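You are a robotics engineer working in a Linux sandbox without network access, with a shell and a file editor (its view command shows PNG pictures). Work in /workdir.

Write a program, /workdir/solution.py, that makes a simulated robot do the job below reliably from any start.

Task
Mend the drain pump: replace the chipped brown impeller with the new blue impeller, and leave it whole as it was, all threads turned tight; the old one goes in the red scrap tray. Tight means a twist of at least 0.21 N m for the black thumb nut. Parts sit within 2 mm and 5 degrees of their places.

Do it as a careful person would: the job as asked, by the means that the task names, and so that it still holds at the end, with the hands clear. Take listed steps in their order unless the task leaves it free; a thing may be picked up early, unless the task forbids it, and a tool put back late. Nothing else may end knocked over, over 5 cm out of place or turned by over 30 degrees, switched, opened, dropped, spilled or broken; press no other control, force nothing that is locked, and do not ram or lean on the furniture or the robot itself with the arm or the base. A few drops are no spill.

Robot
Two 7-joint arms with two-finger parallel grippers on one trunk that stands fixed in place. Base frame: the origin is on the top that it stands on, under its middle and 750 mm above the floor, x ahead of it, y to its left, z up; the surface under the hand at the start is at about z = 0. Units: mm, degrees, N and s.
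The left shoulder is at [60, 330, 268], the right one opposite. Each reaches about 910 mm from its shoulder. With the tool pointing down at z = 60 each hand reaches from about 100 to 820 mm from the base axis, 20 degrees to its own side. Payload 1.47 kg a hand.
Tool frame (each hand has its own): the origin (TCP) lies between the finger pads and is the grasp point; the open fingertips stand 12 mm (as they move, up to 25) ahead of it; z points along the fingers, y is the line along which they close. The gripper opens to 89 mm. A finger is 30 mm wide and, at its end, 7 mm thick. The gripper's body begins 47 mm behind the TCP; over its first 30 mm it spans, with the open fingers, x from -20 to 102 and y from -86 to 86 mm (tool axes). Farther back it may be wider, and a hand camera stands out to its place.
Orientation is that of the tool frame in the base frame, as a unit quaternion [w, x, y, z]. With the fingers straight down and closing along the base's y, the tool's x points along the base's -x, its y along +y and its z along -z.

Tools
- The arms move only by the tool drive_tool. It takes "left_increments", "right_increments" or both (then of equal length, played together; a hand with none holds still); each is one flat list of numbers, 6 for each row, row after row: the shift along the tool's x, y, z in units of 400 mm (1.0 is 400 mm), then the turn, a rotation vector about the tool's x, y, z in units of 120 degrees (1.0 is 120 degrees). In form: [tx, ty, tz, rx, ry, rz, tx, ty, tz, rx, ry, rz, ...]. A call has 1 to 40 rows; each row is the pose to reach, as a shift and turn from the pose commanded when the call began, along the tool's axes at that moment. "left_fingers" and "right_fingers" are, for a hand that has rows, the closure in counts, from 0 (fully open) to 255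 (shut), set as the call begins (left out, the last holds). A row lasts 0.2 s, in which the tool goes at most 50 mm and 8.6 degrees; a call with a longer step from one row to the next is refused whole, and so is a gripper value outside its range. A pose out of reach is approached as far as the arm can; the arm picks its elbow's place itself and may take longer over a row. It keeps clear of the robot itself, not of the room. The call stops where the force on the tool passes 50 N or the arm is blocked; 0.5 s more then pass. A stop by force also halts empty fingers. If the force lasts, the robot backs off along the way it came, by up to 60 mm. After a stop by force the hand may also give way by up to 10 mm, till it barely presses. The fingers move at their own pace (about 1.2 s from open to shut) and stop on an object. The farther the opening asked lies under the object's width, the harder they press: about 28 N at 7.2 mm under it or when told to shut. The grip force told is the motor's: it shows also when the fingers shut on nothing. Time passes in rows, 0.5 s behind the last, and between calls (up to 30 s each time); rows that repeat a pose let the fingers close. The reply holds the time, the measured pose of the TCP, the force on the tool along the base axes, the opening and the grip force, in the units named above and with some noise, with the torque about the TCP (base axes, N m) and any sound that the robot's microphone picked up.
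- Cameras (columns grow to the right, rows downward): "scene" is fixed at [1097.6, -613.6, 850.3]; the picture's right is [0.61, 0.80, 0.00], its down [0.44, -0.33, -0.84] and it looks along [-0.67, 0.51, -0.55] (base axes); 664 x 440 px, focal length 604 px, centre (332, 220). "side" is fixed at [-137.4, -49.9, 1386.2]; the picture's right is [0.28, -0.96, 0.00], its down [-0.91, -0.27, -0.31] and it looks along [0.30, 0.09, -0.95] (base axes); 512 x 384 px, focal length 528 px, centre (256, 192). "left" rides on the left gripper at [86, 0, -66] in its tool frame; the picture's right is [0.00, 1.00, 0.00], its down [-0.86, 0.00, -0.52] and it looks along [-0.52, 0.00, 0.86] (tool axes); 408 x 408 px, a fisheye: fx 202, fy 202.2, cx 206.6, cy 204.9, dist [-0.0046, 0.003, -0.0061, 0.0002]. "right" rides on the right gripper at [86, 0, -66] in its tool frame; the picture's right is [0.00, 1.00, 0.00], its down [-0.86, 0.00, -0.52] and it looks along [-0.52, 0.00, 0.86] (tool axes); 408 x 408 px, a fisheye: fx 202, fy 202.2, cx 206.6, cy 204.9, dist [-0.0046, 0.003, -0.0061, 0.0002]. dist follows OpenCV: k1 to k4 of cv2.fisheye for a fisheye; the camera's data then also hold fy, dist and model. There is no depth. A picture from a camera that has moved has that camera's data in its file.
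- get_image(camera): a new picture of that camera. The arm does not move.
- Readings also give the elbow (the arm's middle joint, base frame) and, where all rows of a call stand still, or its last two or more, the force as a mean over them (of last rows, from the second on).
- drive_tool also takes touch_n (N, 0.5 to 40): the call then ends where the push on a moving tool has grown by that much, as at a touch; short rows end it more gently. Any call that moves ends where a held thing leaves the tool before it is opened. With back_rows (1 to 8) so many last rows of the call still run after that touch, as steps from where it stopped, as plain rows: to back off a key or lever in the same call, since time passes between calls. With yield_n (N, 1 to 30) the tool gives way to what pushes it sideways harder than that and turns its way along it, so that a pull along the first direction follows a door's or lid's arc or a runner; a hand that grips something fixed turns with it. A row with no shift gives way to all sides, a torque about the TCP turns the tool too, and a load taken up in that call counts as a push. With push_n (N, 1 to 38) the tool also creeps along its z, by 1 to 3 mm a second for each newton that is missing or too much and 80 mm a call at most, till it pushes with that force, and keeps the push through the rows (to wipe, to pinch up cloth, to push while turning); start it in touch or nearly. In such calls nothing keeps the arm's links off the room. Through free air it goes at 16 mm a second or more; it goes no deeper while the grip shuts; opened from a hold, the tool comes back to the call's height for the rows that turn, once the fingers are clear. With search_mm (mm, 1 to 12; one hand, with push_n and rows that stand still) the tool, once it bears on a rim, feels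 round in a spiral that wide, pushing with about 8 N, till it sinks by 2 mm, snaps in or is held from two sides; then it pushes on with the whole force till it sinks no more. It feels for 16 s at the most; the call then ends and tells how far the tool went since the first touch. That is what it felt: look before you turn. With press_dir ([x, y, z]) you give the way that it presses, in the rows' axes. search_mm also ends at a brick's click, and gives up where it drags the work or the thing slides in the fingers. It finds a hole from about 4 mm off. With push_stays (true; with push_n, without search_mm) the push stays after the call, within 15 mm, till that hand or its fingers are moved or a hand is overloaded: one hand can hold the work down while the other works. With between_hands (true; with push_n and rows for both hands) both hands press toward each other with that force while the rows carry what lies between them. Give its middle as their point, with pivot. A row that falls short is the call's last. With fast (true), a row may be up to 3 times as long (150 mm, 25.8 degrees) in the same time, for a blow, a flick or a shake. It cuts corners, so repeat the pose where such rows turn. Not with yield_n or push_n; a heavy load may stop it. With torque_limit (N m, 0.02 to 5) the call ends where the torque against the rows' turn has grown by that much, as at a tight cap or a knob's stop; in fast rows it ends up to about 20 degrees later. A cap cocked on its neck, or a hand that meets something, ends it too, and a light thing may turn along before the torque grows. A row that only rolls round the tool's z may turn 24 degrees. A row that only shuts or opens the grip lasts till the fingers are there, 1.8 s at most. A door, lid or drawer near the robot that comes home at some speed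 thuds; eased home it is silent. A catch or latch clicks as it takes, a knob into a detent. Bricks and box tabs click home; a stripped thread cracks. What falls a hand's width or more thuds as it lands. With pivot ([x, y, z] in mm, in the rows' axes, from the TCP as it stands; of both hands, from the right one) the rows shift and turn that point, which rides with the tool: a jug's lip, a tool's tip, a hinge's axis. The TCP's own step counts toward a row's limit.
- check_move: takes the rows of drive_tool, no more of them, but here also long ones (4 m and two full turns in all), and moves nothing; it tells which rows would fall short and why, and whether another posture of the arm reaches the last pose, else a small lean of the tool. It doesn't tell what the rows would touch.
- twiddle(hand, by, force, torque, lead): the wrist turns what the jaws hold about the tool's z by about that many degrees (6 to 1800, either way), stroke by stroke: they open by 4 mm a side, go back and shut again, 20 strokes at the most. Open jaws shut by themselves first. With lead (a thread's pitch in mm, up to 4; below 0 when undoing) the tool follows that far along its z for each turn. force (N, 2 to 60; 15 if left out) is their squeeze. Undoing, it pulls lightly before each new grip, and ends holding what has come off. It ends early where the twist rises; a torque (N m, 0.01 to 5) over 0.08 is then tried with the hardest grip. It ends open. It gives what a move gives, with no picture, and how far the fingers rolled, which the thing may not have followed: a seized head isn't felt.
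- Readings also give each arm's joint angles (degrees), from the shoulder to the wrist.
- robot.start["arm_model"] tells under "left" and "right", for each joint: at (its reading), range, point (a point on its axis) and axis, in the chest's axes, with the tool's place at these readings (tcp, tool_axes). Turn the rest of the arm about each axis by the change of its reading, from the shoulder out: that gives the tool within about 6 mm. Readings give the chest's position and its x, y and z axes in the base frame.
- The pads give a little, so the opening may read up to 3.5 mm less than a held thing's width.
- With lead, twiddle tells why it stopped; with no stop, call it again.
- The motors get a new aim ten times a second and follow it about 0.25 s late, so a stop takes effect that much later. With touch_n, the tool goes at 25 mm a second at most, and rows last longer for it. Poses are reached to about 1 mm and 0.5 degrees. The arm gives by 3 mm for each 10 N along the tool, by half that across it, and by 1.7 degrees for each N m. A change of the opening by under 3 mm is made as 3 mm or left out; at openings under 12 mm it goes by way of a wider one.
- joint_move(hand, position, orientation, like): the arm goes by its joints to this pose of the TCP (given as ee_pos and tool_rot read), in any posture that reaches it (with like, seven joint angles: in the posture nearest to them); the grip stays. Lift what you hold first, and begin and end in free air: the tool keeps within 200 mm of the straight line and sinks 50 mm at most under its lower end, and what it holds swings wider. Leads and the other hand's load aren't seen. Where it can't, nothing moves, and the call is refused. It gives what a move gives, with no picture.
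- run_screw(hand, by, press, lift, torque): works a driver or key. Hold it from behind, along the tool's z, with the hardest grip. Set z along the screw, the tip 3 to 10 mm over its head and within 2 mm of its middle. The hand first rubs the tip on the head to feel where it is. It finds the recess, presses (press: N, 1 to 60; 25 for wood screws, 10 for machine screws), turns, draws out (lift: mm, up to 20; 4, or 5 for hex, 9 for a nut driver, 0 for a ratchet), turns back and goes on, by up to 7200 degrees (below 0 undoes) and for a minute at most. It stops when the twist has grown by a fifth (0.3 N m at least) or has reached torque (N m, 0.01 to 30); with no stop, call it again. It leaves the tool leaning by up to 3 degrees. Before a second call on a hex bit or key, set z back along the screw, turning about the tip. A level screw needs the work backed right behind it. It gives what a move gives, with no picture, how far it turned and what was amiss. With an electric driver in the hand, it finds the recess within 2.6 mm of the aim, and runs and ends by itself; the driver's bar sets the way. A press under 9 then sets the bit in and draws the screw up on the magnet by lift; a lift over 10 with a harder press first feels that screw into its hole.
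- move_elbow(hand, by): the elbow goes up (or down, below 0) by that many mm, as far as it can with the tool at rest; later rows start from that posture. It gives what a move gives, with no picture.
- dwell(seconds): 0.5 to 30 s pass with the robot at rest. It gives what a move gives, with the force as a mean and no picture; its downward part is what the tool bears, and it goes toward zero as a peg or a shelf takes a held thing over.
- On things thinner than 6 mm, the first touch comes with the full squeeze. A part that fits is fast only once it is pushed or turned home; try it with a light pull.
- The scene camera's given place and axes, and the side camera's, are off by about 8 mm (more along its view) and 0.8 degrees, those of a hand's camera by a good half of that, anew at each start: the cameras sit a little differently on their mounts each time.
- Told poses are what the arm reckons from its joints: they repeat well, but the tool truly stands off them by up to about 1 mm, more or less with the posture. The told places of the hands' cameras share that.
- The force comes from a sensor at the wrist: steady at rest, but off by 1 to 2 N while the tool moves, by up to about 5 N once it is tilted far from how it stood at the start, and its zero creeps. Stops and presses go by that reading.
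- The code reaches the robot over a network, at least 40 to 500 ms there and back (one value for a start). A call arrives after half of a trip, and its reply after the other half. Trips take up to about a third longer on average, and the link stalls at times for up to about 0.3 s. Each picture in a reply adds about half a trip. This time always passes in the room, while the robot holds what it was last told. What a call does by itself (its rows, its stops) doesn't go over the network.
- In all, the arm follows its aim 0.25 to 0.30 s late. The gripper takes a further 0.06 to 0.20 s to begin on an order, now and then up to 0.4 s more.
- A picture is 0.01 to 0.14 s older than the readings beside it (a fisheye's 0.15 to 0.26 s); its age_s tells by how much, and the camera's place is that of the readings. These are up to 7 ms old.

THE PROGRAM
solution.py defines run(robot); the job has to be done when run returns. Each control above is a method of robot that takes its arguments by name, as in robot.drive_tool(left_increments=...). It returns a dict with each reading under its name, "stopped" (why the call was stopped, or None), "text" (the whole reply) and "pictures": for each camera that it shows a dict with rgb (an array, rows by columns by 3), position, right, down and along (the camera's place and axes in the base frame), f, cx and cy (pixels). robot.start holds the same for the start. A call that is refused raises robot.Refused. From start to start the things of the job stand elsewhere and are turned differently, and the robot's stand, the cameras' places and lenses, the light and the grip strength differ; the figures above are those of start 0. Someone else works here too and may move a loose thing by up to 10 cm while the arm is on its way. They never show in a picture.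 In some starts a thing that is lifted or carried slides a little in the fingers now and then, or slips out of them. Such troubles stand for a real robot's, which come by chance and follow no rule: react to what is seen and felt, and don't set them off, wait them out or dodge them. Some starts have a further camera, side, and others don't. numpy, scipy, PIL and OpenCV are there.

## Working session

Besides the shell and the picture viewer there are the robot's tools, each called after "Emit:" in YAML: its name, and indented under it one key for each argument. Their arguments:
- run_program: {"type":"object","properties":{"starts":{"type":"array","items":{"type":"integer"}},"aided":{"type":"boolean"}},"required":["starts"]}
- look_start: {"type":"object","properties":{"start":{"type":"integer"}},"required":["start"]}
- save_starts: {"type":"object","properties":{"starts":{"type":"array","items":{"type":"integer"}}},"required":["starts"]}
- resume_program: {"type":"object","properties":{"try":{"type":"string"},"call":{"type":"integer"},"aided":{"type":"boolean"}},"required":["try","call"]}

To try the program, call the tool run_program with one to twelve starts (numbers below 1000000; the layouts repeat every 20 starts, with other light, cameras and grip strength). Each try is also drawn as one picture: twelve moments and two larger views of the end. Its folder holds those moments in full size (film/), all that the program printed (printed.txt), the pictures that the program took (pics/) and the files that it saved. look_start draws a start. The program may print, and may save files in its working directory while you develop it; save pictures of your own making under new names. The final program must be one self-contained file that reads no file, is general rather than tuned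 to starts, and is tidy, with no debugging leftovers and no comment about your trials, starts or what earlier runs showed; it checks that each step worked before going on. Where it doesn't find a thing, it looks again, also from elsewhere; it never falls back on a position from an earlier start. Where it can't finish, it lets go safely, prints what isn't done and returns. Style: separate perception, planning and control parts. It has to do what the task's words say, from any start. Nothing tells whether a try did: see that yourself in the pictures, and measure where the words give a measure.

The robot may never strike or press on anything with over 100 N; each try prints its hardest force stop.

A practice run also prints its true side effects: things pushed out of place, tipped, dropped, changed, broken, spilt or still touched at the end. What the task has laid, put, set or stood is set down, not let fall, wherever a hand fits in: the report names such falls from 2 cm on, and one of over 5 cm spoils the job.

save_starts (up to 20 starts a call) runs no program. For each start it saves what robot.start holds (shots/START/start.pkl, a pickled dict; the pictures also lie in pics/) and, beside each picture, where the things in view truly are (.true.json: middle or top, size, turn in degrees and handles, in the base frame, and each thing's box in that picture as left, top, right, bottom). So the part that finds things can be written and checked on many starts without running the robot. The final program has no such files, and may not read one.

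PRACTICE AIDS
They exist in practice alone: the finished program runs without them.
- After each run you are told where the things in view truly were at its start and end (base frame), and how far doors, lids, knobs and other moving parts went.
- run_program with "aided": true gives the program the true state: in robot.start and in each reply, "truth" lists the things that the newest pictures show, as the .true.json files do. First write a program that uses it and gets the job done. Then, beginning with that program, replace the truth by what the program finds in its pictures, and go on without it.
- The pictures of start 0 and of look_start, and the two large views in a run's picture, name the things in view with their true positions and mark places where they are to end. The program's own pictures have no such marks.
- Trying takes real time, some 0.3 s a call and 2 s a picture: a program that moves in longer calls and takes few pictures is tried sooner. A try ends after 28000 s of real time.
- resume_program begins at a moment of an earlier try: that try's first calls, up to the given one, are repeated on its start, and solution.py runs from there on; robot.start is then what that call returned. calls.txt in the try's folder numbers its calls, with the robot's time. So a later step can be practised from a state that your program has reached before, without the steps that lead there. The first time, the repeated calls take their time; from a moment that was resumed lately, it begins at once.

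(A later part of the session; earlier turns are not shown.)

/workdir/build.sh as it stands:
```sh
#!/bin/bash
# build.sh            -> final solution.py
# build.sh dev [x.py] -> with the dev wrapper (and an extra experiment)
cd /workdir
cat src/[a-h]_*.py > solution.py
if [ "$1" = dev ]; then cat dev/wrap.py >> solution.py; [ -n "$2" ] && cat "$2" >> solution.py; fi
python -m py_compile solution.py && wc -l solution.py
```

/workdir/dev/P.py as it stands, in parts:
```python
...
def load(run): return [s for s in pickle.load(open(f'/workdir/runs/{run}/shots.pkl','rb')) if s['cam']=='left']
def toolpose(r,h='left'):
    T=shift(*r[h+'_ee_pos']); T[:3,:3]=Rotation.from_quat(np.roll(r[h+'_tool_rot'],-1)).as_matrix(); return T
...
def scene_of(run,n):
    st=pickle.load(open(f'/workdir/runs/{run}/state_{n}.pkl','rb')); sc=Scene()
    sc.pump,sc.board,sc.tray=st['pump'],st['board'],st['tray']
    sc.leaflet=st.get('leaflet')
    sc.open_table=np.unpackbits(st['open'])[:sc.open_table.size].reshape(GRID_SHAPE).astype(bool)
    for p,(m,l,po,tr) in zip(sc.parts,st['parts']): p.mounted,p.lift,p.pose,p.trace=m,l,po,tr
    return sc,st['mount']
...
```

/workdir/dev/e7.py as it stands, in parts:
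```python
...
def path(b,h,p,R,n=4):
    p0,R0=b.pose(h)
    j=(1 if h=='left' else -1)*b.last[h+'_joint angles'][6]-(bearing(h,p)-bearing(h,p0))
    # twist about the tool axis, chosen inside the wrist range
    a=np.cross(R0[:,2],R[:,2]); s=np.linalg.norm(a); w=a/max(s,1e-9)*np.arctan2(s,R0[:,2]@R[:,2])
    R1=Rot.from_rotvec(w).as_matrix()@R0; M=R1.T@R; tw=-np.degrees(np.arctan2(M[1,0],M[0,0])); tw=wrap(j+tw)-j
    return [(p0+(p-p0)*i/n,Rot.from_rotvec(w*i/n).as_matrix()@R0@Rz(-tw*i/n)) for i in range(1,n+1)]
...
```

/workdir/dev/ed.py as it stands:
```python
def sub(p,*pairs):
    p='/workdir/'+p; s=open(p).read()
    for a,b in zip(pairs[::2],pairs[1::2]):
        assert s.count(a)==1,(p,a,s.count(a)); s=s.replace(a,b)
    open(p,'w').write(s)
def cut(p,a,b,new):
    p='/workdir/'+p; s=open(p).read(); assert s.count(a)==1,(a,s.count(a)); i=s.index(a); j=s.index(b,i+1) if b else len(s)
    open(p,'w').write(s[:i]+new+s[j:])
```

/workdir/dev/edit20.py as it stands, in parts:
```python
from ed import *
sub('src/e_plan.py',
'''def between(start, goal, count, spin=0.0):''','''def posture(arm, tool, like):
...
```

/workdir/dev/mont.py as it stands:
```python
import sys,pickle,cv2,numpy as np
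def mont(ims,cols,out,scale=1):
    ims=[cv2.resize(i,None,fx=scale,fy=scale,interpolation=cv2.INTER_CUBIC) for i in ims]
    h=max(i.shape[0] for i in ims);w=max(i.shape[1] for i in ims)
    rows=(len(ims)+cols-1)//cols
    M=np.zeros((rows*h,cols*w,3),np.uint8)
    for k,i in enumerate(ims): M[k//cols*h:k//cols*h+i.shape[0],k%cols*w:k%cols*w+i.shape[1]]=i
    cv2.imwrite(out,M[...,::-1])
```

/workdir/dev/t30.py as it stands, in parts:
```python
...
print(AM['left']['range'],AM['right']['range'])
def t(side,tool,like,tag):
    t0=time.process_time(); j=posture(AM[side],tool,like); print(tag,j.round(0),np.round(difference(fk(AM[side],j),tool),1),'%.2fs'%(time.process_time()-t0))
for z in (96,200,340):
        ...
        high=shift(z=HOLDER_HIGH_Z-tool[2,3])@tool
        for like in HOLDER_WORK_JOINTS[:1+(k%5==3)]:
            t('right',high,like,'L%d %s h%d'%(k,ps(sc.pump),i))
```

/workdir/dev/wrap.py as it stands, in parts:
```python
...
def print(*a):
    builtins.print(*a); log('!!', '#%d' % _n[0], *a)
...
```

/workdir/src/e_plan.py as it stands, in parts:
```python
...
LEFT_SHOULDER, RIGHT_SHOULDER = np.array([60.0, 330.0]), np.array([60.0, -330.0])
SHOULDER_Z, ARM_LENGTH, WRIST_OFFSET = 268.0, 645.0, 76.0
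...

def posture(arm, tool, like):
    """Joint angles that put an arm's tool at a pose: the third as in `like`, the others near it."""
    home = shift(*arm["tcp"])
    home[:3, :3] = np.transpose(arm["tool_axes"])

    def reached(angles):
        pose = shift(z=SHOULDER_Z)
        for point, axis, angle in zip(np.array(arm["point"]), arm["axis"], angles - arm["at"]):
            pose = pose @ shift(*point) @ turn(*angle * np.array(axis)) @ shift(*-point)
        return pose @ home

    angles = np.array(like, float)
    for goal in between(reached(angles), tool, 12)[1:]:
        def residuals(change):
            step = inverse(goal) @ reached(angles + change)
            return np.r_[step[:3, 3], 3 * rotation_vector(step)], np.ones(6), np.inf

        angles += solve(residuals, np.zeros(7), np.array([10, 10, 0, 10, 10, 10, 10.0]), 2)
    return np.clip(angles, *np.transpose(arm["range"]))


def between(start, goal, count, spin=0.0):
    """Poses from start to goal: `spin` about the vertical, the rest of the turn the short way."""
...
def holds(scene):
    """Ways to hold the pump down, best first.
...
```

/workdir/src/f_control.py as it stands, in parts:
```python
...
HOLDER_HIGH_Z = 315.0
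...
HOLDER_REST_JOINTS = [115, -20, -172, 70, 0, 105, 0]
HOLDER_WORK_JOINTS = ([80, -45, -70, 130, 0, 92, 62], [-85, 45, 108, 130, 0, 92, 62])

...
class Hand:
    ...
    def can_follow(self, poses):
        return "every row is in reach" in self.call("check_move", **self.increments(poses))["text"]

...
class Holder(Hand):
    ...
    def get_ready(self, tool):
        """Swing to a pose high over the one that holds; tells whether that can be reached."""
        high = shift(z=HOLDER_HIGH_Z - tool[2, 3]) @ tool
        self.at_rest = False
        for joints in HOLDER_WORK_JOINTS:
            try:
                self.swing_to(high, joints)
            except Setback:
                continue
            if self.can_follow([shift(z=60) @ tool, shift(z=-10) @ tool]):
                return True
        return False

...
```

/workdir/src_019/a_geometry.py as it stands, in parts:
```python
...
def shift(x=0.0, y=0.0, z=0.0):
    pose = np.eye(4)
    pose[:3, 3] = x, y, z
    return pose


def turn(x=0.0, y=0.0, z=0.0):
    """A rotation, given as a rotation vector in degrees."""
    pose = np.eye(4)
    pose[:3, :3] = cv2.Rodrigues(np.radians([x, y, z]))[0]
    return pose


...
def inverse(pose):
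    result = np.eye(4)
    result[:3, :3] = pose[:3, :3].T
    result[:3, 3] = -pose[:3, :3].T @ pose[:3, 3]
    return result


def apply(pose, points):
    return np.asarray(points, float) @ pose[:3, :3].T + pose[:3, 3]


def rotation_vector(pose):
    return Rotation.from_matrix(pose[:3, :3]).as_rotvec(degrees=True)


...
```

```bash
cd /workdir; grep -n "joint R" runs/019_start75/log.txt | cut -c1-260; grep -n '!!' runs/019_start75/log.txt; cat > dev/t31.py <<'E'
from P import *
for d in sorted(glob.glob('/workdir/runs/01[89]_*')):
    run=os.path.basename(d)
    S=load(run); seen=None
    for s in S:
        r=s['read']; p=r['right_ee_pos']
        if p[2]<130:
            j=tuple(np.round(r['right_joint angles']).astype(int))
            if seen is None or np.abs(np.array(j)-seen).max()>5:
                T=toolpose(r,'right')
                print(run,s['tag'],np.round(p).astype(int),'zdir',T[:3,2].round(2),np.array(j),'elbow',np.round(r['right_elbow']).astype(int),'Lelbow',np.round(r['left_elbow']).astype(int)); seen=np.array(j)
E
cd dev; python3 t31.py
```

```text
6:#5 t14 w12 joint R0 position=[326.0, -755.0, 347.0] like=[115.0, -20.0, -172.0, 70.0, 0.0, 105.0, 0.0] -> [326.4 -754.8 346.7] y122.4 t165.1 F [-0.1, 0.1, 0.1] Tz -0.01 op 14.0 J 109 -163 3  
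153:#111 t544 w913 joint R0 position=[300.71, -100.07, 315.0] like=[80.0, -45.0, -70.0, 130.0, 0.0, 92.0, 62.0] -> [300.2 -99.8 314.8] y174.0 t135.0 F [0.2, -0.6, -0.4] Tz -0.08 op 14.0 J 60 -34 32  
170:#127 t582 w954 joint R0 position=[326.0, -755.0, 347.0] like=[115.0, -20.0, -172.0, 70.0, 0.0, 105.0, 0.0] -> [325.9 -754.9 346.6] y122.7 t164.9 F [0.2, -0.2, -0.4] Tz 0.0 op 13.6 J 110 -163 3  
187:#138 t605 w977 joint R0 position=[300.49, -98.84, 315.0] like=[80.0, -45.0, -70.0, 130.0, 0.0, 92.0, 62.0] -> [300.4 -98.6 315.2] y-174.3 t135.0 F [0.3, -0.4, -0.9] Tz -0.07 op 13.6 J 49 -20 24  
201:#151 t633 w1005 joint R0 position=[326.0, -755.0, 347.0] like=[115.0, -20.0, -172.0, 70.0, 0.0, 105.0, 0.0] -> [325.6 -755.2 347.1] y122.8 t165.1 F [-0.1, -0.3, -0.4] Tz -0.01 op 13.6 J 109 -163 2  
218:#162 t656 w1027 joint R0 position=[208.63, -179.27, 315.0] like=[80.0, -45.0, -70.0, 130.0, 0.0, 92.0, 62.0] -> [208.6 -179.7 315.1] y65.7 t135.0 F [-0.2, -0.1, 0.0] Tz -0.03 op 13.6 J -14 1 110  
220:#164 t661 w1031 joint R0 position=[208.63, -179.27, 315.0] like=[-85.0, 45.0, 108.0, 130.0, 0.0, 92.0, 62.0] -> [209.1 -179.3 315.2] y65.6 t135.0 F [0.2, -0.2, -0.2] Tz 0.0 op 13.6 J -158 172 135  
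222:#166 t667 w1035 joint R0 position=[207.35, -178.53, 315.0] like=[80.0, -45.0, -70.0, 130.0, 0.0, 92.0, 62.0] -> [207.5 -178.9 314.7] y53.6 t134.9 F [0.2, -0.1, -0.1] Tz 0.02 op 13.6 J 4 3 137  
224:#168 t672 w1039 joint R0 position=[207.35, -178.53, 315.0] like=[-85.0, 45.0, 108.0, 130.0, 0.0, 92.0, 62.0] -> [207.4 -178.2 315.1] y53.8 t134.7 F [0.0, -0.1, -0.2] Tz 0.0 op 13.6 J 0 -2 -66  
228:#172 t677 w1042 joint R0 position=[300.36, -97.46, 315.0] like=[80.0, -45.0, -70.0, 130.0, 0.0, 92.0, 62.0] -> [300.1 -97.6 315.5] y-162.2 t134.9 F [0.2, -0.7, -0.5] Tz -0.08 op 13.6 J 42 -8 17  
242:#185 t704 w1065 joint R0 position=[326.0, -755.0, 347.0] like=[115.0, -20.0, -172.0, 70.0, 0.0, 105.0, 0.0] -> [325.7 -754.7 347.3] y122.4 t165.1 F [0.0, -0.3, -0.4] Tz -0.02 op 13.6 J 109 -162 3  
259:#196 t728 w1086 joint R0 position=[211.64, -179.82, 315.0] like=[80.0, -45.0, -70.0, 130.0, 0.0, 92.0, 62.0] -> [211.3 -179.5 315.0] y89.9 t135.0 F [0.0, -0.4, -0.1] Tz -0.02 op 13.6 J 29 -20 111  
261:#198 t732 w1089 joint R0 position=[211.64, -179.82, 315.0] like=[-85.0, 45.0, 108.0, 130.0, 0.0, 92.0, 62.0] -> [211.2 -180.1 314.4] y89.9 t134.9 F [0.1, -0.2, -0.3] Tz -0.03 op 13.6 J -146 157 114  
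263:#200 t737 w1092 joint R0 position=[300.78, -98.81, 315.0] like=[80.0, -45.0, -70.0, 130.0, 0.0, 92.0, 62.0] -> [300.5 -98.6 315.3] y-174.1 t135.0 F [0.4, -0.6, -0.8] Tz -0.09 op 13.6 J 46 -17 24  
277:#213 t765 w1114 joint R0 position=[326.0, -755.0, 347.0] like=[115.0, -20.0, -172.0, 70.0, 0.0, 105.0, 0.0] -> [325.7 -755.4 346.4] y122.7 t164.9 F [0.2, -0.2, -0.7] Tz -0.02 op 13.6 J 109 -162 3  
294:#224 t788 w1137 joint R0 position=[209.72, -179.76, 315.0] like=[80.0, -45.0, -70.0, 130.0, 0.0, 92.0, 62.0] -> [210.0 -180.2 314.8] y77.6 t135.1 F [0.1, 0.0, -0.3] Tz -0.02 op 13.6 J 19 -12 119  
296:#226 t794 w1141 joint R0 position=[209.72, -179.76, 315.0] like=[-85.0, 45.0, 108.0, 130.0, 0.0, 92.0, 62.0] -> [209.8 -180.0 314.6] y77.9 t134.8 F [0.2, 0.0, -0.1] Tz -0.01 op 13.6 J -153 164 124  
298:#228 t801 w1146 joint R0 position=[208.31, -179.3, 315.0] like=[80.0, -45.0, -70.0, 130.0, 0.0, 92.0, 62.0] -> [208.2 -179.1 315.0] y65.9 t135.0 F [0.2, -0.1, -0.1] Tz 0.0 op 13.6 J 12 -5 128  
300:#230 t806 w1149 joint R0 position=[208.31, -179.3, 315.0] like=[-85.0, 45.0, 108.0, 130.0, 0.0, 92.0, 62.0] -> [208.6 -179.1 315.1] y65.6 t135.1 F [0.1, 0.1, -0.2] Tz -0.02 op 13.6 J -158 172 135  
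302:#232 t812 w1153 joint R0 position=[207.03, -178.56, 315.0] like=[80.0, -45.0, -70.0, 130.0, 0.0, 92.0, 62.0] -> [207.6 -178.3 314.5] y53.8 t135.2 F [0.2, 0.0, 0.0] Tz 0.0 op 13.6 J 4 3 136  
304:#234 t818 w1157 joint R0 position=[207.03, -178.56, 315.0] like=[-85.0, 45.0, 108.0, 130.0, 0.0, 92.0, 62.0] -> [206.8 -178.9 315.0] y53.9 t134.8 F [0.2, -0.1, 0.0] Tz 0.01 op 13.6 J 0 -2 -66  
308:#238 t823 w1161 joint R0 position=[299.89, -97.31, 315.0] like=[80.0, -45.0, -70.0, 130.0, 0.0, 92.0, 62.0] -> [299.5 -97.3 314.8] y-161.9 t135.1 F [0.3, -0.7, -0.9] Tz -0.09 op 13.6 J 47 -14 16  
322:#251 t851 w1184 joint R0 position=[326.0, -755.0, 347.0] like=[115.0, -20.0, -172.0, 70.0, 0.0, 105.0, 0.0] -> [325.5 -755.2 347.1] y122.6 t165.0 F [0.4, -0.2, -0.2] Tz 0.01 op 13.6 J 109 -162 3  
339:#262 t874 w1207 joint R0 position=[300.55, -100.26, 315.0] like=[80.0, -45.0, -70.0, 130.0, 0.0, 92.0, 62.0] -> [300.8 -100.7 315.1] y173.8 t134.8 F [0.2, -0.3, -0.8] Tz -0.06 op 13.6 J 122 -83 52  
365:#286 t923 w1256 joint R0 position=[326.0, -755.0, 347.0] like=[115.0, -20.0, -172.0, 70.0, 0.0, 105.0, 0.0] -> [325.0 -756.3 347.4] y122.5 t165.0 F [0.6, -0.3, -0.2] Tz 0.0 op 13.6 J 109 -163 3  
162:!! #119 Trying to put the brown impeller in the scrap tray: the hand can't get at the brown impeller.
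195:!! #145 Trying to put the brown impeller in the scrap tray: the hand can't get at the brown impeller.
236:!! #179 Trying to put the brown impeller in the scrap tray: the hand can't get at the brown impeller.
271:!! #207 Trying to put the brown impeller in the scrap tray: the hand can't get at the brown impeller.
316:!! #245 Trying to put the brown impeller in the scrap tray: the hand can't get at the brown impeller.
463:!! #362 Trying to put the cover back: the cover slipped out of the fingers.
681:!! #523 The pump is mended.
018_start3 #123 [ 382 -196  100] zdir [-0.7   0.14 -0.7 ] [ 132  -47 -112  115  -16   86   47] elbow [ 248 -466  455] Lelbow [173 158 483]
018_start41 #125 [ 268 -234  100] zdir [-0.59  0.4  -0.7 ] [ 86 -53 -89 149 -20  73  64] elbow [  98 -566  445] Lelbow [130 194 523]
018_start42 #123 [ 330 -180  100] zdir [-0.51  0.5  -0.7 ] [105 -30 -99 142   9  62  51] elbow [ 149 -463  519] Lelbow [128 227 539]
018_start44 #121 [ 222 -320  100] zdir [-0.47  0.54 -0.7 ] [ 54 -64 -85 156 -30  84  66] elbow [ -51 -573  400] Lelbow [152 148 485]
018_start45 #121 [ 301 -181  100] zdir [-0.57  0.44 -0.7 ] [103 -28 -95 144   8  64  48] elbow [ 143 -456  525] Lelbow [122 223 539]
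018_start46 #125 [ 246 -301  100] zdir [-0.65  0.3  -0.69] [ 77 -31 -86 148 -10  79  36] elbow [  79 -484  522] Lelbow [148 159 496]
018_start47 #125 [ 184 -222  100] zdir [-0.54  0.47 -0.69] [ 59 -46 -70 168  -9  67  58] elbow [   1 -527  483] Lelbow [113 225 542]
018_start50 #126 [ 329 -295  100] zdir [-0.41  0.58 -0.7 ] [ 79 -38 -94 143  -5  68  54] elbow [  77 -522  495] Lelbow [176 149 475]
018_start51 #121 [ 264 -257  100] zdir [-0.34  0.63 -0.7 ] [ 60 -52 -82 160 -15  62  70] elbow [  -9 -552  454] Lelbow [147 185 513]
018_start52 #322 [ 303 -246  100] zdir [-0.56  0.45 -0.7 ] [ 90 -34 -94 144  -3  70  48] elbow [ 113 -496  510] Lelbow [151 193 516]
018_start54 #124 [ 371 -235  101] zdir [-0.52  0.49 -0.7 ] [ 106  -39 -105  132   -4   70   54] elbow [ 161 -504  487] Lelbow [172 188 505]
018_start57 #124 [ 387 -211  100] zdir [-0.52  0.49 -0.7 ] [ 112  -40 -108  129   -2   68   56] elbow [ 182 -497  482] Lelbow [161 197 514]
019_start52 #125 [ 302 -246  100] zdir [-0.56  0.45 -0.69] [ 91 -34 -94 144  -3  70  48] elbow [ 115 -496  509] Lelbow [152 194 516]
019_start60 #123 [ 262 -192  101] zdir [-0.5   0.52 -0.69] [ 77 -27 -75 156  12  60  47] elbow [  83 -459  535] Lelbow [125 237 543]
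019_start66 #126 [ 244 -301  100] zdir [-0.65  0.31 -0.7 ] [ 76 -31 -85 149 -10  78  36] elbow [  75 -484  522] Lelbow [147 159 495]
019_start67 #128 [ 186 -223  100] zdir [-0.54  0.47 -0.7 ] [ 60 -46 -70 168  -9  67  58] elbow [   1 -526  484] Lelbow [113 226 542]
019_start68 #134 [ 215 -115  100] zdir [-0.71  0.11 -0.7 ] [129 -13 -98 144  18  70  32] elbow [ 146 -353  552] Lelbow [ 99 237 548]
019_start69 #124 [ 314 -232  100] zdir [-0.21  0.68 -0.7 ] [ 63 -32 -75 159  15  50  57] elbow [  40 -480  524] Lelbow [161 188 509]
019_start73 #123 [ 291 -112  101] zdir [-0.71  0.12 -0.7 ] [ 138  -35 -109  130   -2   74   47] elbow [ 229 -415  498] Lelbow [117 231 543]
019_start75 #272 [ 302 -100  100] zdir [-0.71  0.07 -0.7 ] [ 144  -38 -111  125   -5   76   48] elbow [ 248 -407  486] Lelbow [117 235 544]
019_start76 #125 [ 250 -284  100] zdir [-0.59  0.41 -0.7 ] [ 75 -58 -88 150 -26  81  62] elbow [  49 -582  425] Lelbow [139 167 504]
019_start78 #123 [ 345 -179  100] zdir [-0.52  0.48 -0.7 ] [ 110  -32 -102  138    5   63   53] elbow [ 164 -470  509] Lelbow [139 229 537]
019_start79 #123 [ 261 -275  100] zdir [-0.42  0.58 -0.69] [ 64 -59 -86 156 -23  71  71] elbow [  -1 -576  423] Lelbow [152 175 505]
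```

```bash
cd /workdir/dev; cat > edit22.py <<'E'
from ed import *
sub('src/e_plan.py','''def posture(arm, tool, like):
    """Joint angles that put an arm's tool at a pose: the third as in `like`, the others near it."""
''','''def posture(arm, tool, like, kept):
    """Joint angles that put an arm's tool at a pose: one kept as in `like`, the others near it."""
''','''np.array([10, 10, 0, 10, 10, 10, 10.0]), 2)''','''10.0 * (np.arange(7) != kept), rounds=2)''')
E
python3 edit22.py
sed -i 's/def t(side,tool,like,tag):/def t(side,tool,like,tag):/; s/j=posture(AM\[side\],tool,like)/j=posture(AM[side],tool,like,2 if side=="left" else 1)/; s/for like in HOLDER_WORK_JOINTS\[:1+(k%5==3)\]/for like in ([90,-35,-70,125,0,92,62],)/' t30.py; python3 t30.py | tail -42
```

```text
sb z340 r140 [ 35. -29.   0. 126.  -0.  83. 140.] [0. 0.] 0.03s
rest [ 120.  -20. -175.   70.   -1.  105.    0.] [11.8  1.5] 0.03s
L0 [259.6 -135.8 0.0] y-93.6 t0.0 h0 [ 41. -35. -32. 137.  22.  96.  61.] [0.1 0. ] 0.07s
L0 [259.6 -135.8 0.0] y-93.6 t0.0 h1 [-24. -35.   5. 147.  46. 107.  49.] [15.7 12.5] 0.06s
L1 [217.5 -200.6 0.0] y-34.8 t0.0 h0 [ 55. -35. -45. 131.  12. 103.  56.] [0. 0.] 0.06s
L1 [217.5 -200.6 0.0] y-34.8 t0.0 h1 [ 70. -35. -53. 126.   7. 107.  53.] [0. 0.] 0.07s
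L2 [288.2 -138.0 0.0] y-45.1 t0.0 h0 [ 76. -35. -59. 126.  13.  90.  70.] [0. 0.] 0.07s
L2 [288.2 -138.0 0.0] y-45.1 t0.0 h1 [ 60. -35. -48. 132.  18.  85.  74.] [0. 0.] 0.07s
L3 [328.3 -229.4 0.0] y-144.2 t0.0 h0 [122. -35. -93.  98.  -1. 113.  51.] [0. 0.] 0.07s
L3 [328.3 -229.4 0.0] y-144.2 t0.0 h1 [ 30. -35. -54. 157.  28.  77.  83.] [110.9  28.4] 0.07s
L4 [224.2 -263.2 0.0] y-97.7 t0.0 h0 [  4. -35. -23. 136.  14. 113.  40.] [0.1 0. ] 0.07s
L4 [224.2 -263.2 0.0] y-97.7 t0.0 h1 [-39. -35.  -3. 143.  27. 115.  35.] [12.6  6.3] 0.07s
L5 [246.3 -155.4 0.0] y-25.9 t0.0 h0 [ 73. -35. -55. 127.  13.  95.  66.] [0. 0.] 0.07s
L5 [246.3 -155.4 0.0] y-25.9 t0.0 h1 [ 56. -35. -43. 133.  19.  90.  68.] [0. 0.] 0.07s
L6 [222.4 -248.4 0.0] y-73.3 t0.0 h0 [ 49. -35. -46. 129.   4. 113.  42.] [0. 0.] 0.07s
L6 [222.4 -248.4 0.0] y-73.3 t0.0 h1 [ 17. -35. -30. 135.  14. 109.  46.] [0.1 0. ] 0.07s
L7 [179.3 -166.0 0.0] y-89.0 t0.0 h0 [-20. -35.   6. 143.  31. 119.  29.] [13.3 10.1] 0.07s
L7 [179.3 -166.0 0.0] y-89.0 t0.0 h1 [-175.  -35.  175.  181.  142.  151. -175.] [202.  153.4] 0.07s
L8 [162.0 -150.7 0.0] y-141.4 t0.0 h0 [ 96. -35. -54. 127.  11.  98.  62.] [0. 0.] 0.07s
L8 [162.0 -150.7 0.0] y-141.4 t0.0 h1 [-175.  -35.  175.  181. -175.  -95. -175.] [179.1 114.6] 0.07s
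L9 [337.5 -180.7 0.0] y-121.0 t0.0 h0 [ 15. -35. -22. 140.  29.  90.  67.] [0.2 0.1] 0.07s
L9 [337.5 -180.7 0.0] y-121.0 t0.0 h1 [ 69. -35. -67. 154.  25.  56.  98.] [164.2  28. ] 0.07s
L10 [334.9 -238.4 0.0] y-102.7 t0.0 h0 [ 53. -35. -57. 126.  10.  99.  62.] [0. 0.] 0.07s
L10 [334.9 -238.4 0.0] y-102.7 t0.0 h1 [ 17. -35. -34. 137.  23.  91.  67.] [0.1 0. ] 0.07s
L11 [276.1 -201.9 0.0] y-109.7 t0.0 h0 [ -1. -35. -13. 139.  27. 104.  51.] [0.3 0.2] 0.07s
L11 [276.1 -201.9 0.0] y-109.7 t0.0 h1 [-175.  -35.  175.  181. -175.  178.   62.] [115.1 118.3] 0.07s
L12 [283.2 -192.1 0.0] y-75.4 t0.0 h0 [ 63. -35. -55. 126.  10. 101.  59.] [0. 0.] 0.07s
L12 [283.2 -192.1 0.0] y-75.4 t0.0 h1 [ 27. -35. -33. 137.  22.  94.  64.] [0.1 0. ] 0.06s
L13 [238.6 -147.1 0.0] y-141.5 t0.0 h0 [116. -35. -75. 113.   5. 102.  61.] [0. 0.] 0.06s
L13 [238.6 -147.1 0.0] y-141.5 t0.0 h1 [ 175.  -35. -175.  180.  175.  -95.  175.] [267.  125.1] 0.07s
L14 [353.9 -180.8 0.0] y-80.0 t0.0 h0 [ 84. -35. -72. 116.   7.  97.  65.] [0. 0.] 0.07s
L14 [353.9 -180.8 0.0] y-80.0 t0.0 h1 [ 70. -35. -63. 123.  11.  91.  71.] [0. 0.] 0.07s
L15 [250.2 -138.3 0.0] y-138.1 t0.0 h0 [125. -35. -81. 108.   3. 104.  60.] [0. 0.] 0.06s
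L15 [250.2 -138.3 0.0] y-138.1 t0.0 h1 [136. -35. -87. 103.  -0. 110.  54.] [0. 0.] 0.06s
L16 [216.6 -235.5 0.0] y-59.1 t0.0 h0 [ 41. -35. -41. 131.  10. 109.  48.] [0. 0.] 0.07s
L16 [216.6 -235.5 0.0] y-59.1 t0.0 h1 [ 55. -35. -48. 128.   5. 112.  45.] [0. 0.] 0.06s
L17 [349.0 -164.6 0.0] y-55.8 t0.0 h0 [ 91. -35. -76. 114.   7.  95.  68.] [0. 0.] 0.07s
L17 [349.0 -164.6 0.0] y-55.8 t0.0 h1 [ 78. -35. -67. 121.  11.  88.  73.] [0. 0.] 0.07s
L18 [316.0 -128.3 0.0] y-66.5 t0.0 h0 [ 83. -35. -65. 122.  11.  92.  69.] [0. 0.] 0.07s
L18 [316.0 -128.3 0.0] y-66.5 t0.0 h1 [ 97. -35. -73. 115.   7.  99.  64.] [0. 0.] 0.07s
L19 [267.7 -218.5 0.0] y-102.5 t0.0 h0 [ 19. -35. -29. 136.  19. 104.  53.] [0.1 0. ] 0.07s
L19 [267.7 -218.5 0.0] y-102.5 t0.0 h1 [ 56. -35. -68. 149.  17.  81.  83.] [125.1  26.7] 0.07s
```

```bash
cd /workdir/dev; cat > t32.py <<'E'
from P import *
from scipy.optimize import least_squares
st=pickle.load(open('/workdir/shots/0/start.pkl','rb')); arm=st['arm_model']['right']
home = shift(*arm["tcp"]); home[:3, :3] = np.transpose(arm["tool_axes"])
PT,AX,AT=np.array(arm['point']),np.array(arm['axis']),np.array(arm['at']); lo,hi=np.transpose(arm['range'])
def fk(angles):
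    pose = shift(z=SHOULDER_Z)
    for i,(point, axis, angle) in enumerate(zip(PT,AX, np.array(angles) - AT)):
        if i==3: el=apply(pose,point)
        pose = pose @ shift(*point) @ turn(*angle * axis) @ shift(*-point)
    return pose @ home, el
def err(q,tool):
    s=inverse(tool)@fk(q)[0]; return np.r_[s[:3,3],3*rotation_vector(s)]
def nearest(tool,like,rng):
    out=[]
    for k in range(8):
        q0=np.clip(np.array(like,float)+(k>0)*rng.normal(0,35,7),lo+1,hi-1)
        r=least_squares(lambda q:np.r_[err(q,tool),0.05*(q-like)],q0,bounds=(lo,hi),max_nfev=40)
        if np.abs(err(r.x,tool)).max()<2 and all(np.abs(r.x-o).max()>8 for o in out): out.append(r.x)
    return sorted(out,key=lambda q:np.linalg.norm(q-like))
runs=[os.path.basename(d) for d in sorted(glob.glob('/workdir/runs/01[789]_*'))]
runs={int(r.split('start')[1])%20:r for r in runs if len(glob.glob(f'/workdir/runs/{r}/state_*.pkl'))>6}
def one(k):
    rng=np.random.default_rng(0)
    run=runs[k]; ns=sorted(int(f.split('_')[-1][:-4]) for f in glob.glob(f'/workdir/runs/{run}/state_*.pkl'))
    sc,m=scene_of(run,ns[6]); o=''
    tool,g=holds(sc)[0]
    high=shift(z=HOLDER_HIGH_Z-tool[2,3])@tool
    for like in ([80,-45,-70,130,0,92,62],[110,-45,-80,120,0,98,62]):
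        for q in nearest(high,np.array(like,float),rng)[:1]:
            o+=' | %s d%d el %s'%(q.round().astype(int),np.linalg.norm(q-like),fk(q)[1].round().astype(int))
    return 'L%d'%k+o
from multiprocessing import Pool
with Pool(2) as P: print('\n'.join(P.map(one,sorted(runs))))
E
python3 t32.py; grep -h "joint R0" ../runs/01[89]*/log.txt | grep "like=\[80" | sed 's/.*position=\(\[[^]]*\]\).* y\([-0-9.]*\) .* J /\1 \2 J /' | head -40
```

```text
L0 | [ 69 -52 -50 138   7  90  81] d32 el [  22 -542  474] | [ 76 -59 -53 138   2  89  88] d56 el [  42 -569  445]
L1 | [ 73 -50 -55 131   3 101  71] d21 el [  41 -539  479] | [ 79 -57 -57 131  -1 100  78] d45 el [  59 -565  450]
L2 | [ 81 -41 -61 126   8  89  75] d19 el [  80 -508  506] | [ 87 -48 -63 126   3  89  82] d36 el [  95 -534  482]
L3 | [123 -45 -86  97  -7 113  60] d60 el [ 214 -474  478] | [123 -44 -87  97  -7 113  59] d31 el [ 213 -472  480]
L4 | [ 50 -63 -51 137   0 108  76] d46 el [ -69 -544  429] | [ 55 -70 -52 137  -4 108  83] d72 el [ -56 -572  397]
L5 | [ 81 -43 -59 128   7  93  73] d17 el [  76 -515  500] | [ 87 -50 -61 128   2  92  80] d36 el [  95 -542  474]
L6 | [ 70 -54 -56 129  -3 113  63] d28 el [  26 -551  465] | [ 76 -61 -58 129  -6 114  70] d48 el [  42 -576  435]
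L7 | [ 60 -65 -42 146   7  99  83] d48 el [ -34 -563  427] | [ 67 -71 -45 146   3  98  91] d72 el [  -9 -590  396]
L8 | [ 99 -38 -56 127  10  98  65] d27 el [ 127 -477  518] | [107 -46 -59 127   4  97  72] d24 el [ 159 -502  490]
L9 | [ 54 -56 -48 142   7  79  93] d50 el [ -41 -534  460] | [ 60 -62 -51 142   1  79  99] d76 el [ -27 -562  433]
L10 | [ 65 -48 -62 126   2  97  74] d22 el [  16 -532  482] | [ 69 -55 -63 126  -2  97  80] d49 el [  24 -557  457]
L11 | [ 52 -61 -48 142   5  92  87] d48 el [ -57 -542  441] | [ 58 -67 -50 142   0  91  94] d74 el [ -42 -570  411]
L12 | [ 74 -47 -60 126   3 100  70] d16 el [  51 -530  488] | [ 79 -54 -62 126  -2 100  77] d40 el [  65 -556  462]
L13 | [116 -34 -75 113   5 102  61] d43 el [ 173 -446  518] | [118 -40 -75 113   2 102  65] d14 el [ 188 -461  503]
L14 | [ 86 -39 -72 116   4  97  69] d18 el [  97 -507  504] | [ 89 -45 -72 116   1  97  74] d26 el [ 105 -527  487]
L15 | [125 -37 -80 108   2 104  62] d53 el [ 200 -438  507] | [126 -39 -80 108   1 104  64] d21 el [ 207 -444  500]
L16 | [ 66 -55 -55 132   0 107  69] d28 el [   8 -549  462] | [ 71 -62 -56 132  -4 107  76] d52 el [  24 -576  432]
L17 | [ 93 -38 -75 114   5  95  70] d24 el [ 118 -497  507] | [ 94 -42 -75 114   2  95  74] d21 el [ 125 -513  494]
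L18 | [ 86 -39 -66 122   8  91  73] d18 el [  96 -499  510] | [ 91 -46 -67 122   3  91  78] d29 el [ 110 -524  488]
L19 | [ 55 -59 -51 138   3  97  81] d40 el [ -40 -544  449] | [ 61 -65 -53 138  -2  97  87] d67 el [ -26 -572  419]
[381.75, -196.95, 315.0] 167.6 J 122 -93 50  
[266.05, -234.44, 315.0] 144.9 J 78 -57 78  
[329.62, -180.28, 315.0] 134.8 J 77 -59 71  
[222.01, -320.0, 315.0] 130.1 J 53 -51 80  
[298.6, -182.79, 315.0] 142.0 J 76 -56 68  
[244.8, -301.08, 315.0] 154.4 J 59 -52 52  
[184.85, -222.43, 315.0] 138.7 J 56 -40 80  
[327.36, -295.32, 315.0] 125.3 J 61 -60 70  
[261.76, -257.04, 315.0] 118.3 J 54 -48 89  
[301.61, -246.69, 315.0] 140.5 J 69 -58 65  head pan, tilt: [1.7, 63.3]
[368.37, -236.88, 315.0] 135.9 J 83 -71 65  
[383.64, -212.71, 315.0] 136.3 J 90 -75 66  
[301.76, -246.79, 315.0] 140.4 J 69 -58 65  
[261.44, -192.72, 315.0] 134.4 J 61 -45 74  
[244.06, -301.02, 315.0] 154.5 J 60 -52 52  
[185.81, -222.54, 315.0] 138.9 J 56 -40 80  
[214.27, -115.89, 315.0] 170.6 J 92 -52 59  
[311.87, -231.84, 315.0] 106.9 J 45 -43 85  
[290.91, -112.27, 315.0] 170.5 J 112 -75 54  
[300.71, -100.07, 315.0] 174.0 J 60 -34 32  
[300.49, -98.84, 315.0] -174.3 J 49 -20 24  
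[208.63, -179.27, 315.0] 65.7 J -14 1 110  
[207.35, -178.53, 315.0] 53.6 J 4 3 137  
[300.36, -97.46, 315.0] -162.2 J 42 -8 17  
[211.64, -179.82, 315.0] 89.9 J 29 -20 111  
[300.78, -98.81, 315.0] -174.1 J 46 -17 24  
[209.72, -179.76, 315.0] 77.6 J 19 -12 119  
[208.31, -179.3, 315.0] 65.9 J 12 -5 128  
[207.03, -178.56, 315.0] 53.8 J 4 3 136  
[299.89, -97.31, 315.0] -161.9 J 47 -14 16  
[300.55, -100.26, 315.0] 173.8 J 122 -83 52  
[249.11, -284.53, 315.0] 145.1 J 70 -55 74  
[341.96, -180.96, 315.0] 137.2 J 82 -64 69  
[260.96, -274.96, 315.0] 125.5 J 60 -52 86  
```

```bash
cd /workdir; grep -c "like=\[-85" runs/01[3-9]*/log.txt | grep -v ":0"; grep -h -A2 "like=\[-85" runs/01[3-8]*/log.txt | cut -c1-230 | head -30; cat dev/edit20.py | head -120
```

```text
runs/019_start75/log.txt:8
from ed import *
sub('src/e_plan.py',
'''def between(start, goal, count, spin=0.0):''','''def posture(arm, tool, like):
    """Joint angles that put an arm's tool at a pose: the third as in `like`, the others near it."""
    home = shift(*arm["tcp"])
    home[:3, :3] = np.transpose(arm["tool_axes"])

    def reached(angles):
        pose = shift(z=SHOULDER_Z)
        for point, axis, angle in zip(np.array(arm["point"]), arm["axis"], angles - arm["at"]):
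            pose = pose @ shift(*point) @ turn(*angle * np.array(axis)) @ shift(*-point)
        return pose @ home

    angles = np.array(like, float)
    for goal in between(reached(angles), tool, 12)[1:]:
        def residuals(change):
            step = inverse(goal) @ reached(angles + change)
            return np.r_[step[:3, 3], 3 * rotation_vector(step)], np.ones(6), np.inf

        angles += solve(residuals, np.zeros(7), np.array([10, 10, 0, 10, 10, 10, 10.0]), 2)
    return np.clip(angles, *np.transpose(arm["range"]))


def between(start, goal, count, spin=0.0):''',
'''        return abs(roll - EASY_ROLL) + 10 * np.clip(-self.gap(tool, skin), 0, 15)
''','''        cramp = max(0, CRAMPED_REACH - reach_of(tool[:3, 3]))
        return abs(roll - EASY_ROLL) + 10 * np.clip(-self.gap(tool, skin), 0, 15) + 10 * cramp
''',
'''        cost = np.linalg.norm(place) + 6 * max(0, CRAMPED_REACH - reach_of(spot))
        options += [(cost + terrain.cost(tool, width + SPARE_OPENING), tool)
                    for tool in shift(*spot) @ tools]
''','''        options += [(np.linalg.norm(place) + terrain.cost(tool, width + SPARE_OPENING), tool)
                    for tool in shift(*apply(scene.tray, place)) @ tools]
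''',
'''        spot = apply(scene.tray, place)
''','',
'''in the tray, not too near the shoulder, best first."""''','''in the tray, best first."""''')
sub('src/f_control.py',
'''        """Go to a pose by the joints, into the posture nearest to the given one."""
''','''        """Go to a pose by the joints, into a posture like the given one."""
        joints = posture(self.robot.start["arm_model"][self.side], pose, joints).tolist()
''')
sub('src/b_models.py',
'''    knobs: tuple       #''','''    seated: float      # how high over its seat it may seem to stand when it is home
    knobs: tuple       #''',
'''push=6, on_z=114.5,
    knobs''','''push=6, on_z=114.5,
    seated=2.5, knobs''',
'''push=8, on_z=76,
    knobs=((shift(z=44), 27.2)''','''push=8, on_z=76,
    seated=1.5,
    knobs=((shift(z=44), 27.2)''',
'''push=16, on_z=84.5,
    knobs''','''push=16, on_z=84.5,
    seated=1.3, knobs''')
sub('src/g_job.py','SEATED = 1.3\n','','part.lift > SEATED','part.lift > part.kind.seated')
cut('src/c_fit.py','def calibrate(','','''def calibrate(views, shape, pose):
    """Find the camera's mount from several views of one standing thing; gives its pose."""
    corners, mount = lattice((-60, 60), (-40, 40), (0, 120)), views[0].mount

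    def seen_corners(view, radius):
        guesses = [pose @ turn(z=yaw) for yaw in (-4, -2, 0, 2, 4)]
        seen = best_slides([view], shape, guesses, disc_lattice(radius, 1.5, (-6, 0, 6)), 1)[0]
        return view.project(apply(fit([view], shape, seen, (5, 5, 6, 1, 1, 3)), corners))

    def residuals(trial):
        placed = apply(nudged(pose, trial), corners)
        errors = np.ravel([view.project(placed, trial[6:]) for view in views]) - np.ravel(pixels)
        return errors, np.ones(len(errors)), 20

    for radius in (18, 18, 9):
        pixels = [seen_corners(view, radius) for view in views]
        value = solve(residuals, np.r_[np.zeros(6), mount], np.r_[20, 20, 0, 0, 0, 10, MOUNT_SIGMA], 3)
        pose, mount[:] = nudged(pose, value), value[6:]
    return fit(views, shape, pose, (5, 5, 0, 0, 0, 3), (3, 3, 2, 2, 2), True)


''')
```

```bash
cd /workdir/dev; cat ed.py; cat > edit23.py <<'E'
from ed import *
cut('src/e_plan.py','def posture(','def between(','')
sub('src/f_control.py',
'''        """Go to a pose by the joints, into a posture like the given one."""
        joints = posture(self.robot.start["arm_model"][self.side], pose, joints).tolist()
''','''        """Go to a pose by the joints, into the posture nearest to the given one."""
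''',
'HOLDER_WORK_JOINTS = ([80, -45, -70, 130, 0, 92, 62], [-85, 45, 108, 130, 0, 92, 62])',
'HOLDER_WORK_JOINTS = ([100, -42, -76, 122, 0, 97, 62], [130, -42, -86, 105, 0, 105, 62])',
'''        """Swing to a pose high over the one that holds; tells whether that can be reached."""
''','''        """Swing high over a holding pose; tells whether it is in reach with the elbow out."""
''',
'''            if self.can_follow([shift(z=60) @ tool, shift(z=-10) @ tool]):
''','''            elbow_is_out = self.readings["right_elbow"][1] < RIGHT_SHOULDER[1] - 50
            if elbow_is_out and self.can_follow([shift(z=60) @ tool, shift(z=-10) @ tool]):
''')
E
python3 edit23.py; cd ..; grep -n "posture" src/*.py; sed -n 38,50p src/e_plan.py; ./build.sh; python3 dev/names.py; awk 'length>100' src/*.py; cd dev; python3 t25.py
```

```text
def sub(p,*pairs):
    p='/workdir/'+p; s=open(p).read()
    for a,b in zip(pairs[::2],pairs[1::2]):
        assert s.count(a)==1,(p,a,s.count(a)); s=s.replace(a,b)
    open(p,'w').write(s)
def cut(p,a,b,new):
    p='/workdir/'+p; s=open(p).read(); assert s.count(a)==1,(a,s.count(a)); i=s.index(a); j=s.index(b,i+1) if b else len(s)
    open(p,'w').write(s[:i]+new+s[j:])
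src/f_control.py:143:        """Go to a pose by the joints, into the posture nearest to the given one."""
    """About where the left arm's last joint stands at a tool pose."""
    return wrap(yaw_of(tool) - bearing(tool[:3, 3]) - 180)


def yaw_for(roll, point):
    return roll + bearing(point) + 180


def between(start, goal, count, spin=0.0):
    """Poses from start to goal: `spin` about the vertical, the rest of the turn the short way."""
    rest = rotation_vector(inverse(turn(z=spin) @ start) @ goal)
    poses = []
    for share in np.linspace(0, 1, count + 1):
2188 solution.py
undefined {}
unused []
unknown attrs []
long []
017_start0 | thumb n12 [370 -95   0] r526 g20 3.2s | thumb n12 [ 140 -145    0] r482 g27 3.2s | cover n12 [230 115   8] r274 g60 0.7s | blue 6 holds 18 tray 25
017_start13 | thumb n12 [189 -38   0] r389 g14 1.0s | thumb n12 [349 -48   0] r475 g39 1.1s | cover n12 [319  62   8] r372 g60 0.4s | blue 4 holds 18 tray 29
017_start15 | thumb n12 [210 -18   0] r379 g22 1.3s | thumb n12 [360 102   8] r377 g66 0.9s | cover n12 [190 122   0] r245 g63 0.7s | blue 12 holds 18 tray 27
017_start16 | thumb n12 [177 -85   0] r431 g33 2.8s | thumb n12 [277  -5   8] r399 g66 2.0s | cover n12 [ 327 -135    0] r536 g63 1.7s | blue 12 holds 18 tray 20
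017_start18 | thumb n12 [306  51   8] r371 g60 1.1s | thumb n12 [206  41   8] r323 g66 1.3s | cover n12 [ 176 -149    0] r492 g66 0.6s | blue 12 holds 18 tray 21
017_start19 | thumb n12 [318 -79   0] r483 g30 1.1s | thumb n12 [318  11   8] r410 g66 1.1s | cover n12 [ 158 -149    0] r488 g60 0.7s | blue 12 holds 18 tray 26
018_start44 | thumb n12 [ 274 -123    0] r501 g30 1.5s | thumb n12 [ 184 -113    0] r460 g54 2.1s | cover n12 [294  17   8] r391 g48 1.8s | blue 12 holds 18 tray 29
018_start3 | thumb n12 [338 -90   0] r503 g41 1.5s | thumb n12 [308 -20   8] r428 g66 1.1s | cover n12 [ 208 -150    0] r501 g63 0.6s | blue 9 holds 18 tray 28
018_start54 | thumb n12 [314 -11   8] r425 g51 1.1s | thumb n12 [344  69   8] r385 g66 1.3s | cover n12 [ 204 -141    0] r492 g60 0.5s | blue 9 holds 18 tray 28
018_start57 | thumb n12 [209 -85   0] r440 g51 1.6s | thumb n12 [ 209 -175    0] r526 g42 3.2s | cover n12 [319  45   8] r384 g63 1.0s | blue 12 holds 18 tray 32
017_start8 | thumb n12 [251 109   8] r292 g66 1.4s | thumb n12 [171  99   8] r256 g66 1.9s | cover n12 [301 -31   0] r434 g63 0.5s | blue 12 holds 18 tray 16
017_start9 | thumb n12 [407 -50   0] r514 g33 1.2s | thumb n12 [367  40   8] r421 g66 0.9s | cover n12 [227 -90   0] r451 g66 0.7s | blue 12 holds 18 tray 25
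018_start41 | thumb n12 [317  29   8] r395 g66 1.3s | thumb n12 [177 -51   0] r398 g53 1.1s | cover n12 [317 -91   0] r493 g63 1.8s | blue 9 holds 18 tray 27
018_start42 | thumb n12 [368 -48   0] r487 g31 2.9s | thumb n12 [198 -28   0] r383 g30 1.0s | cover n12 [278 122   8] r301 g63 0.7s | blue 9 holds 18 tray 21
018_start45 | thumb n12 [206  -6   0] r366 g53 2.6s | thumb n12 [356  74   8] r391 g66 1.2s | cover n12 [356 -46   0] r478 g60 0.7s | blue 12 holds 18 tray 24
018_start46 | thumb n12 [223 -98   0] r458 g30 3.3s | thumb n12 [243   2   8] r375 g66 1.4s | cover n12 [ 323 -138    0] r536 g57 1.8s | blue 12 holds 18 tray 23
018_start47 | thumb n12 [249  75   8] r317 g66 1.3s | thumb n12 [169  95   8] r259 g66 1.2s | cover n12 [ 309 -145    0] r536 g63 1.6s | blue 9 holds 18 tray 21
018_start50 | thumb n12 [335 -89   0] r500 g33 1.3s | thumb n12 [305  91   8] r341 g66 1.4s | cover n12 [ 215 -149    0] r503 g66 1.6s | blue 12 holds 18 tray 26
018_start51 | thumb n12 [326 -62   0] r473 g30 2.4s | thumb n12 [196 -72   0] r424 g50 1.2s | cover n12 [356  88   8] r382 g60 0.6s | blue 9 holds 18 tray 23
018_start52 | thumb n12 [ 143 -132    0] r469 g45 1.0s | thumb n12 [163  98   0] r254 g69 1.1s | cover n12 [303  28   8] r387 g63 0.6s | blue 9 holds 18 tray 27
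```

```bash
cd /workdir; cp -r src src_020; ./build.sh dev
```

```text
2256 solution.py
```

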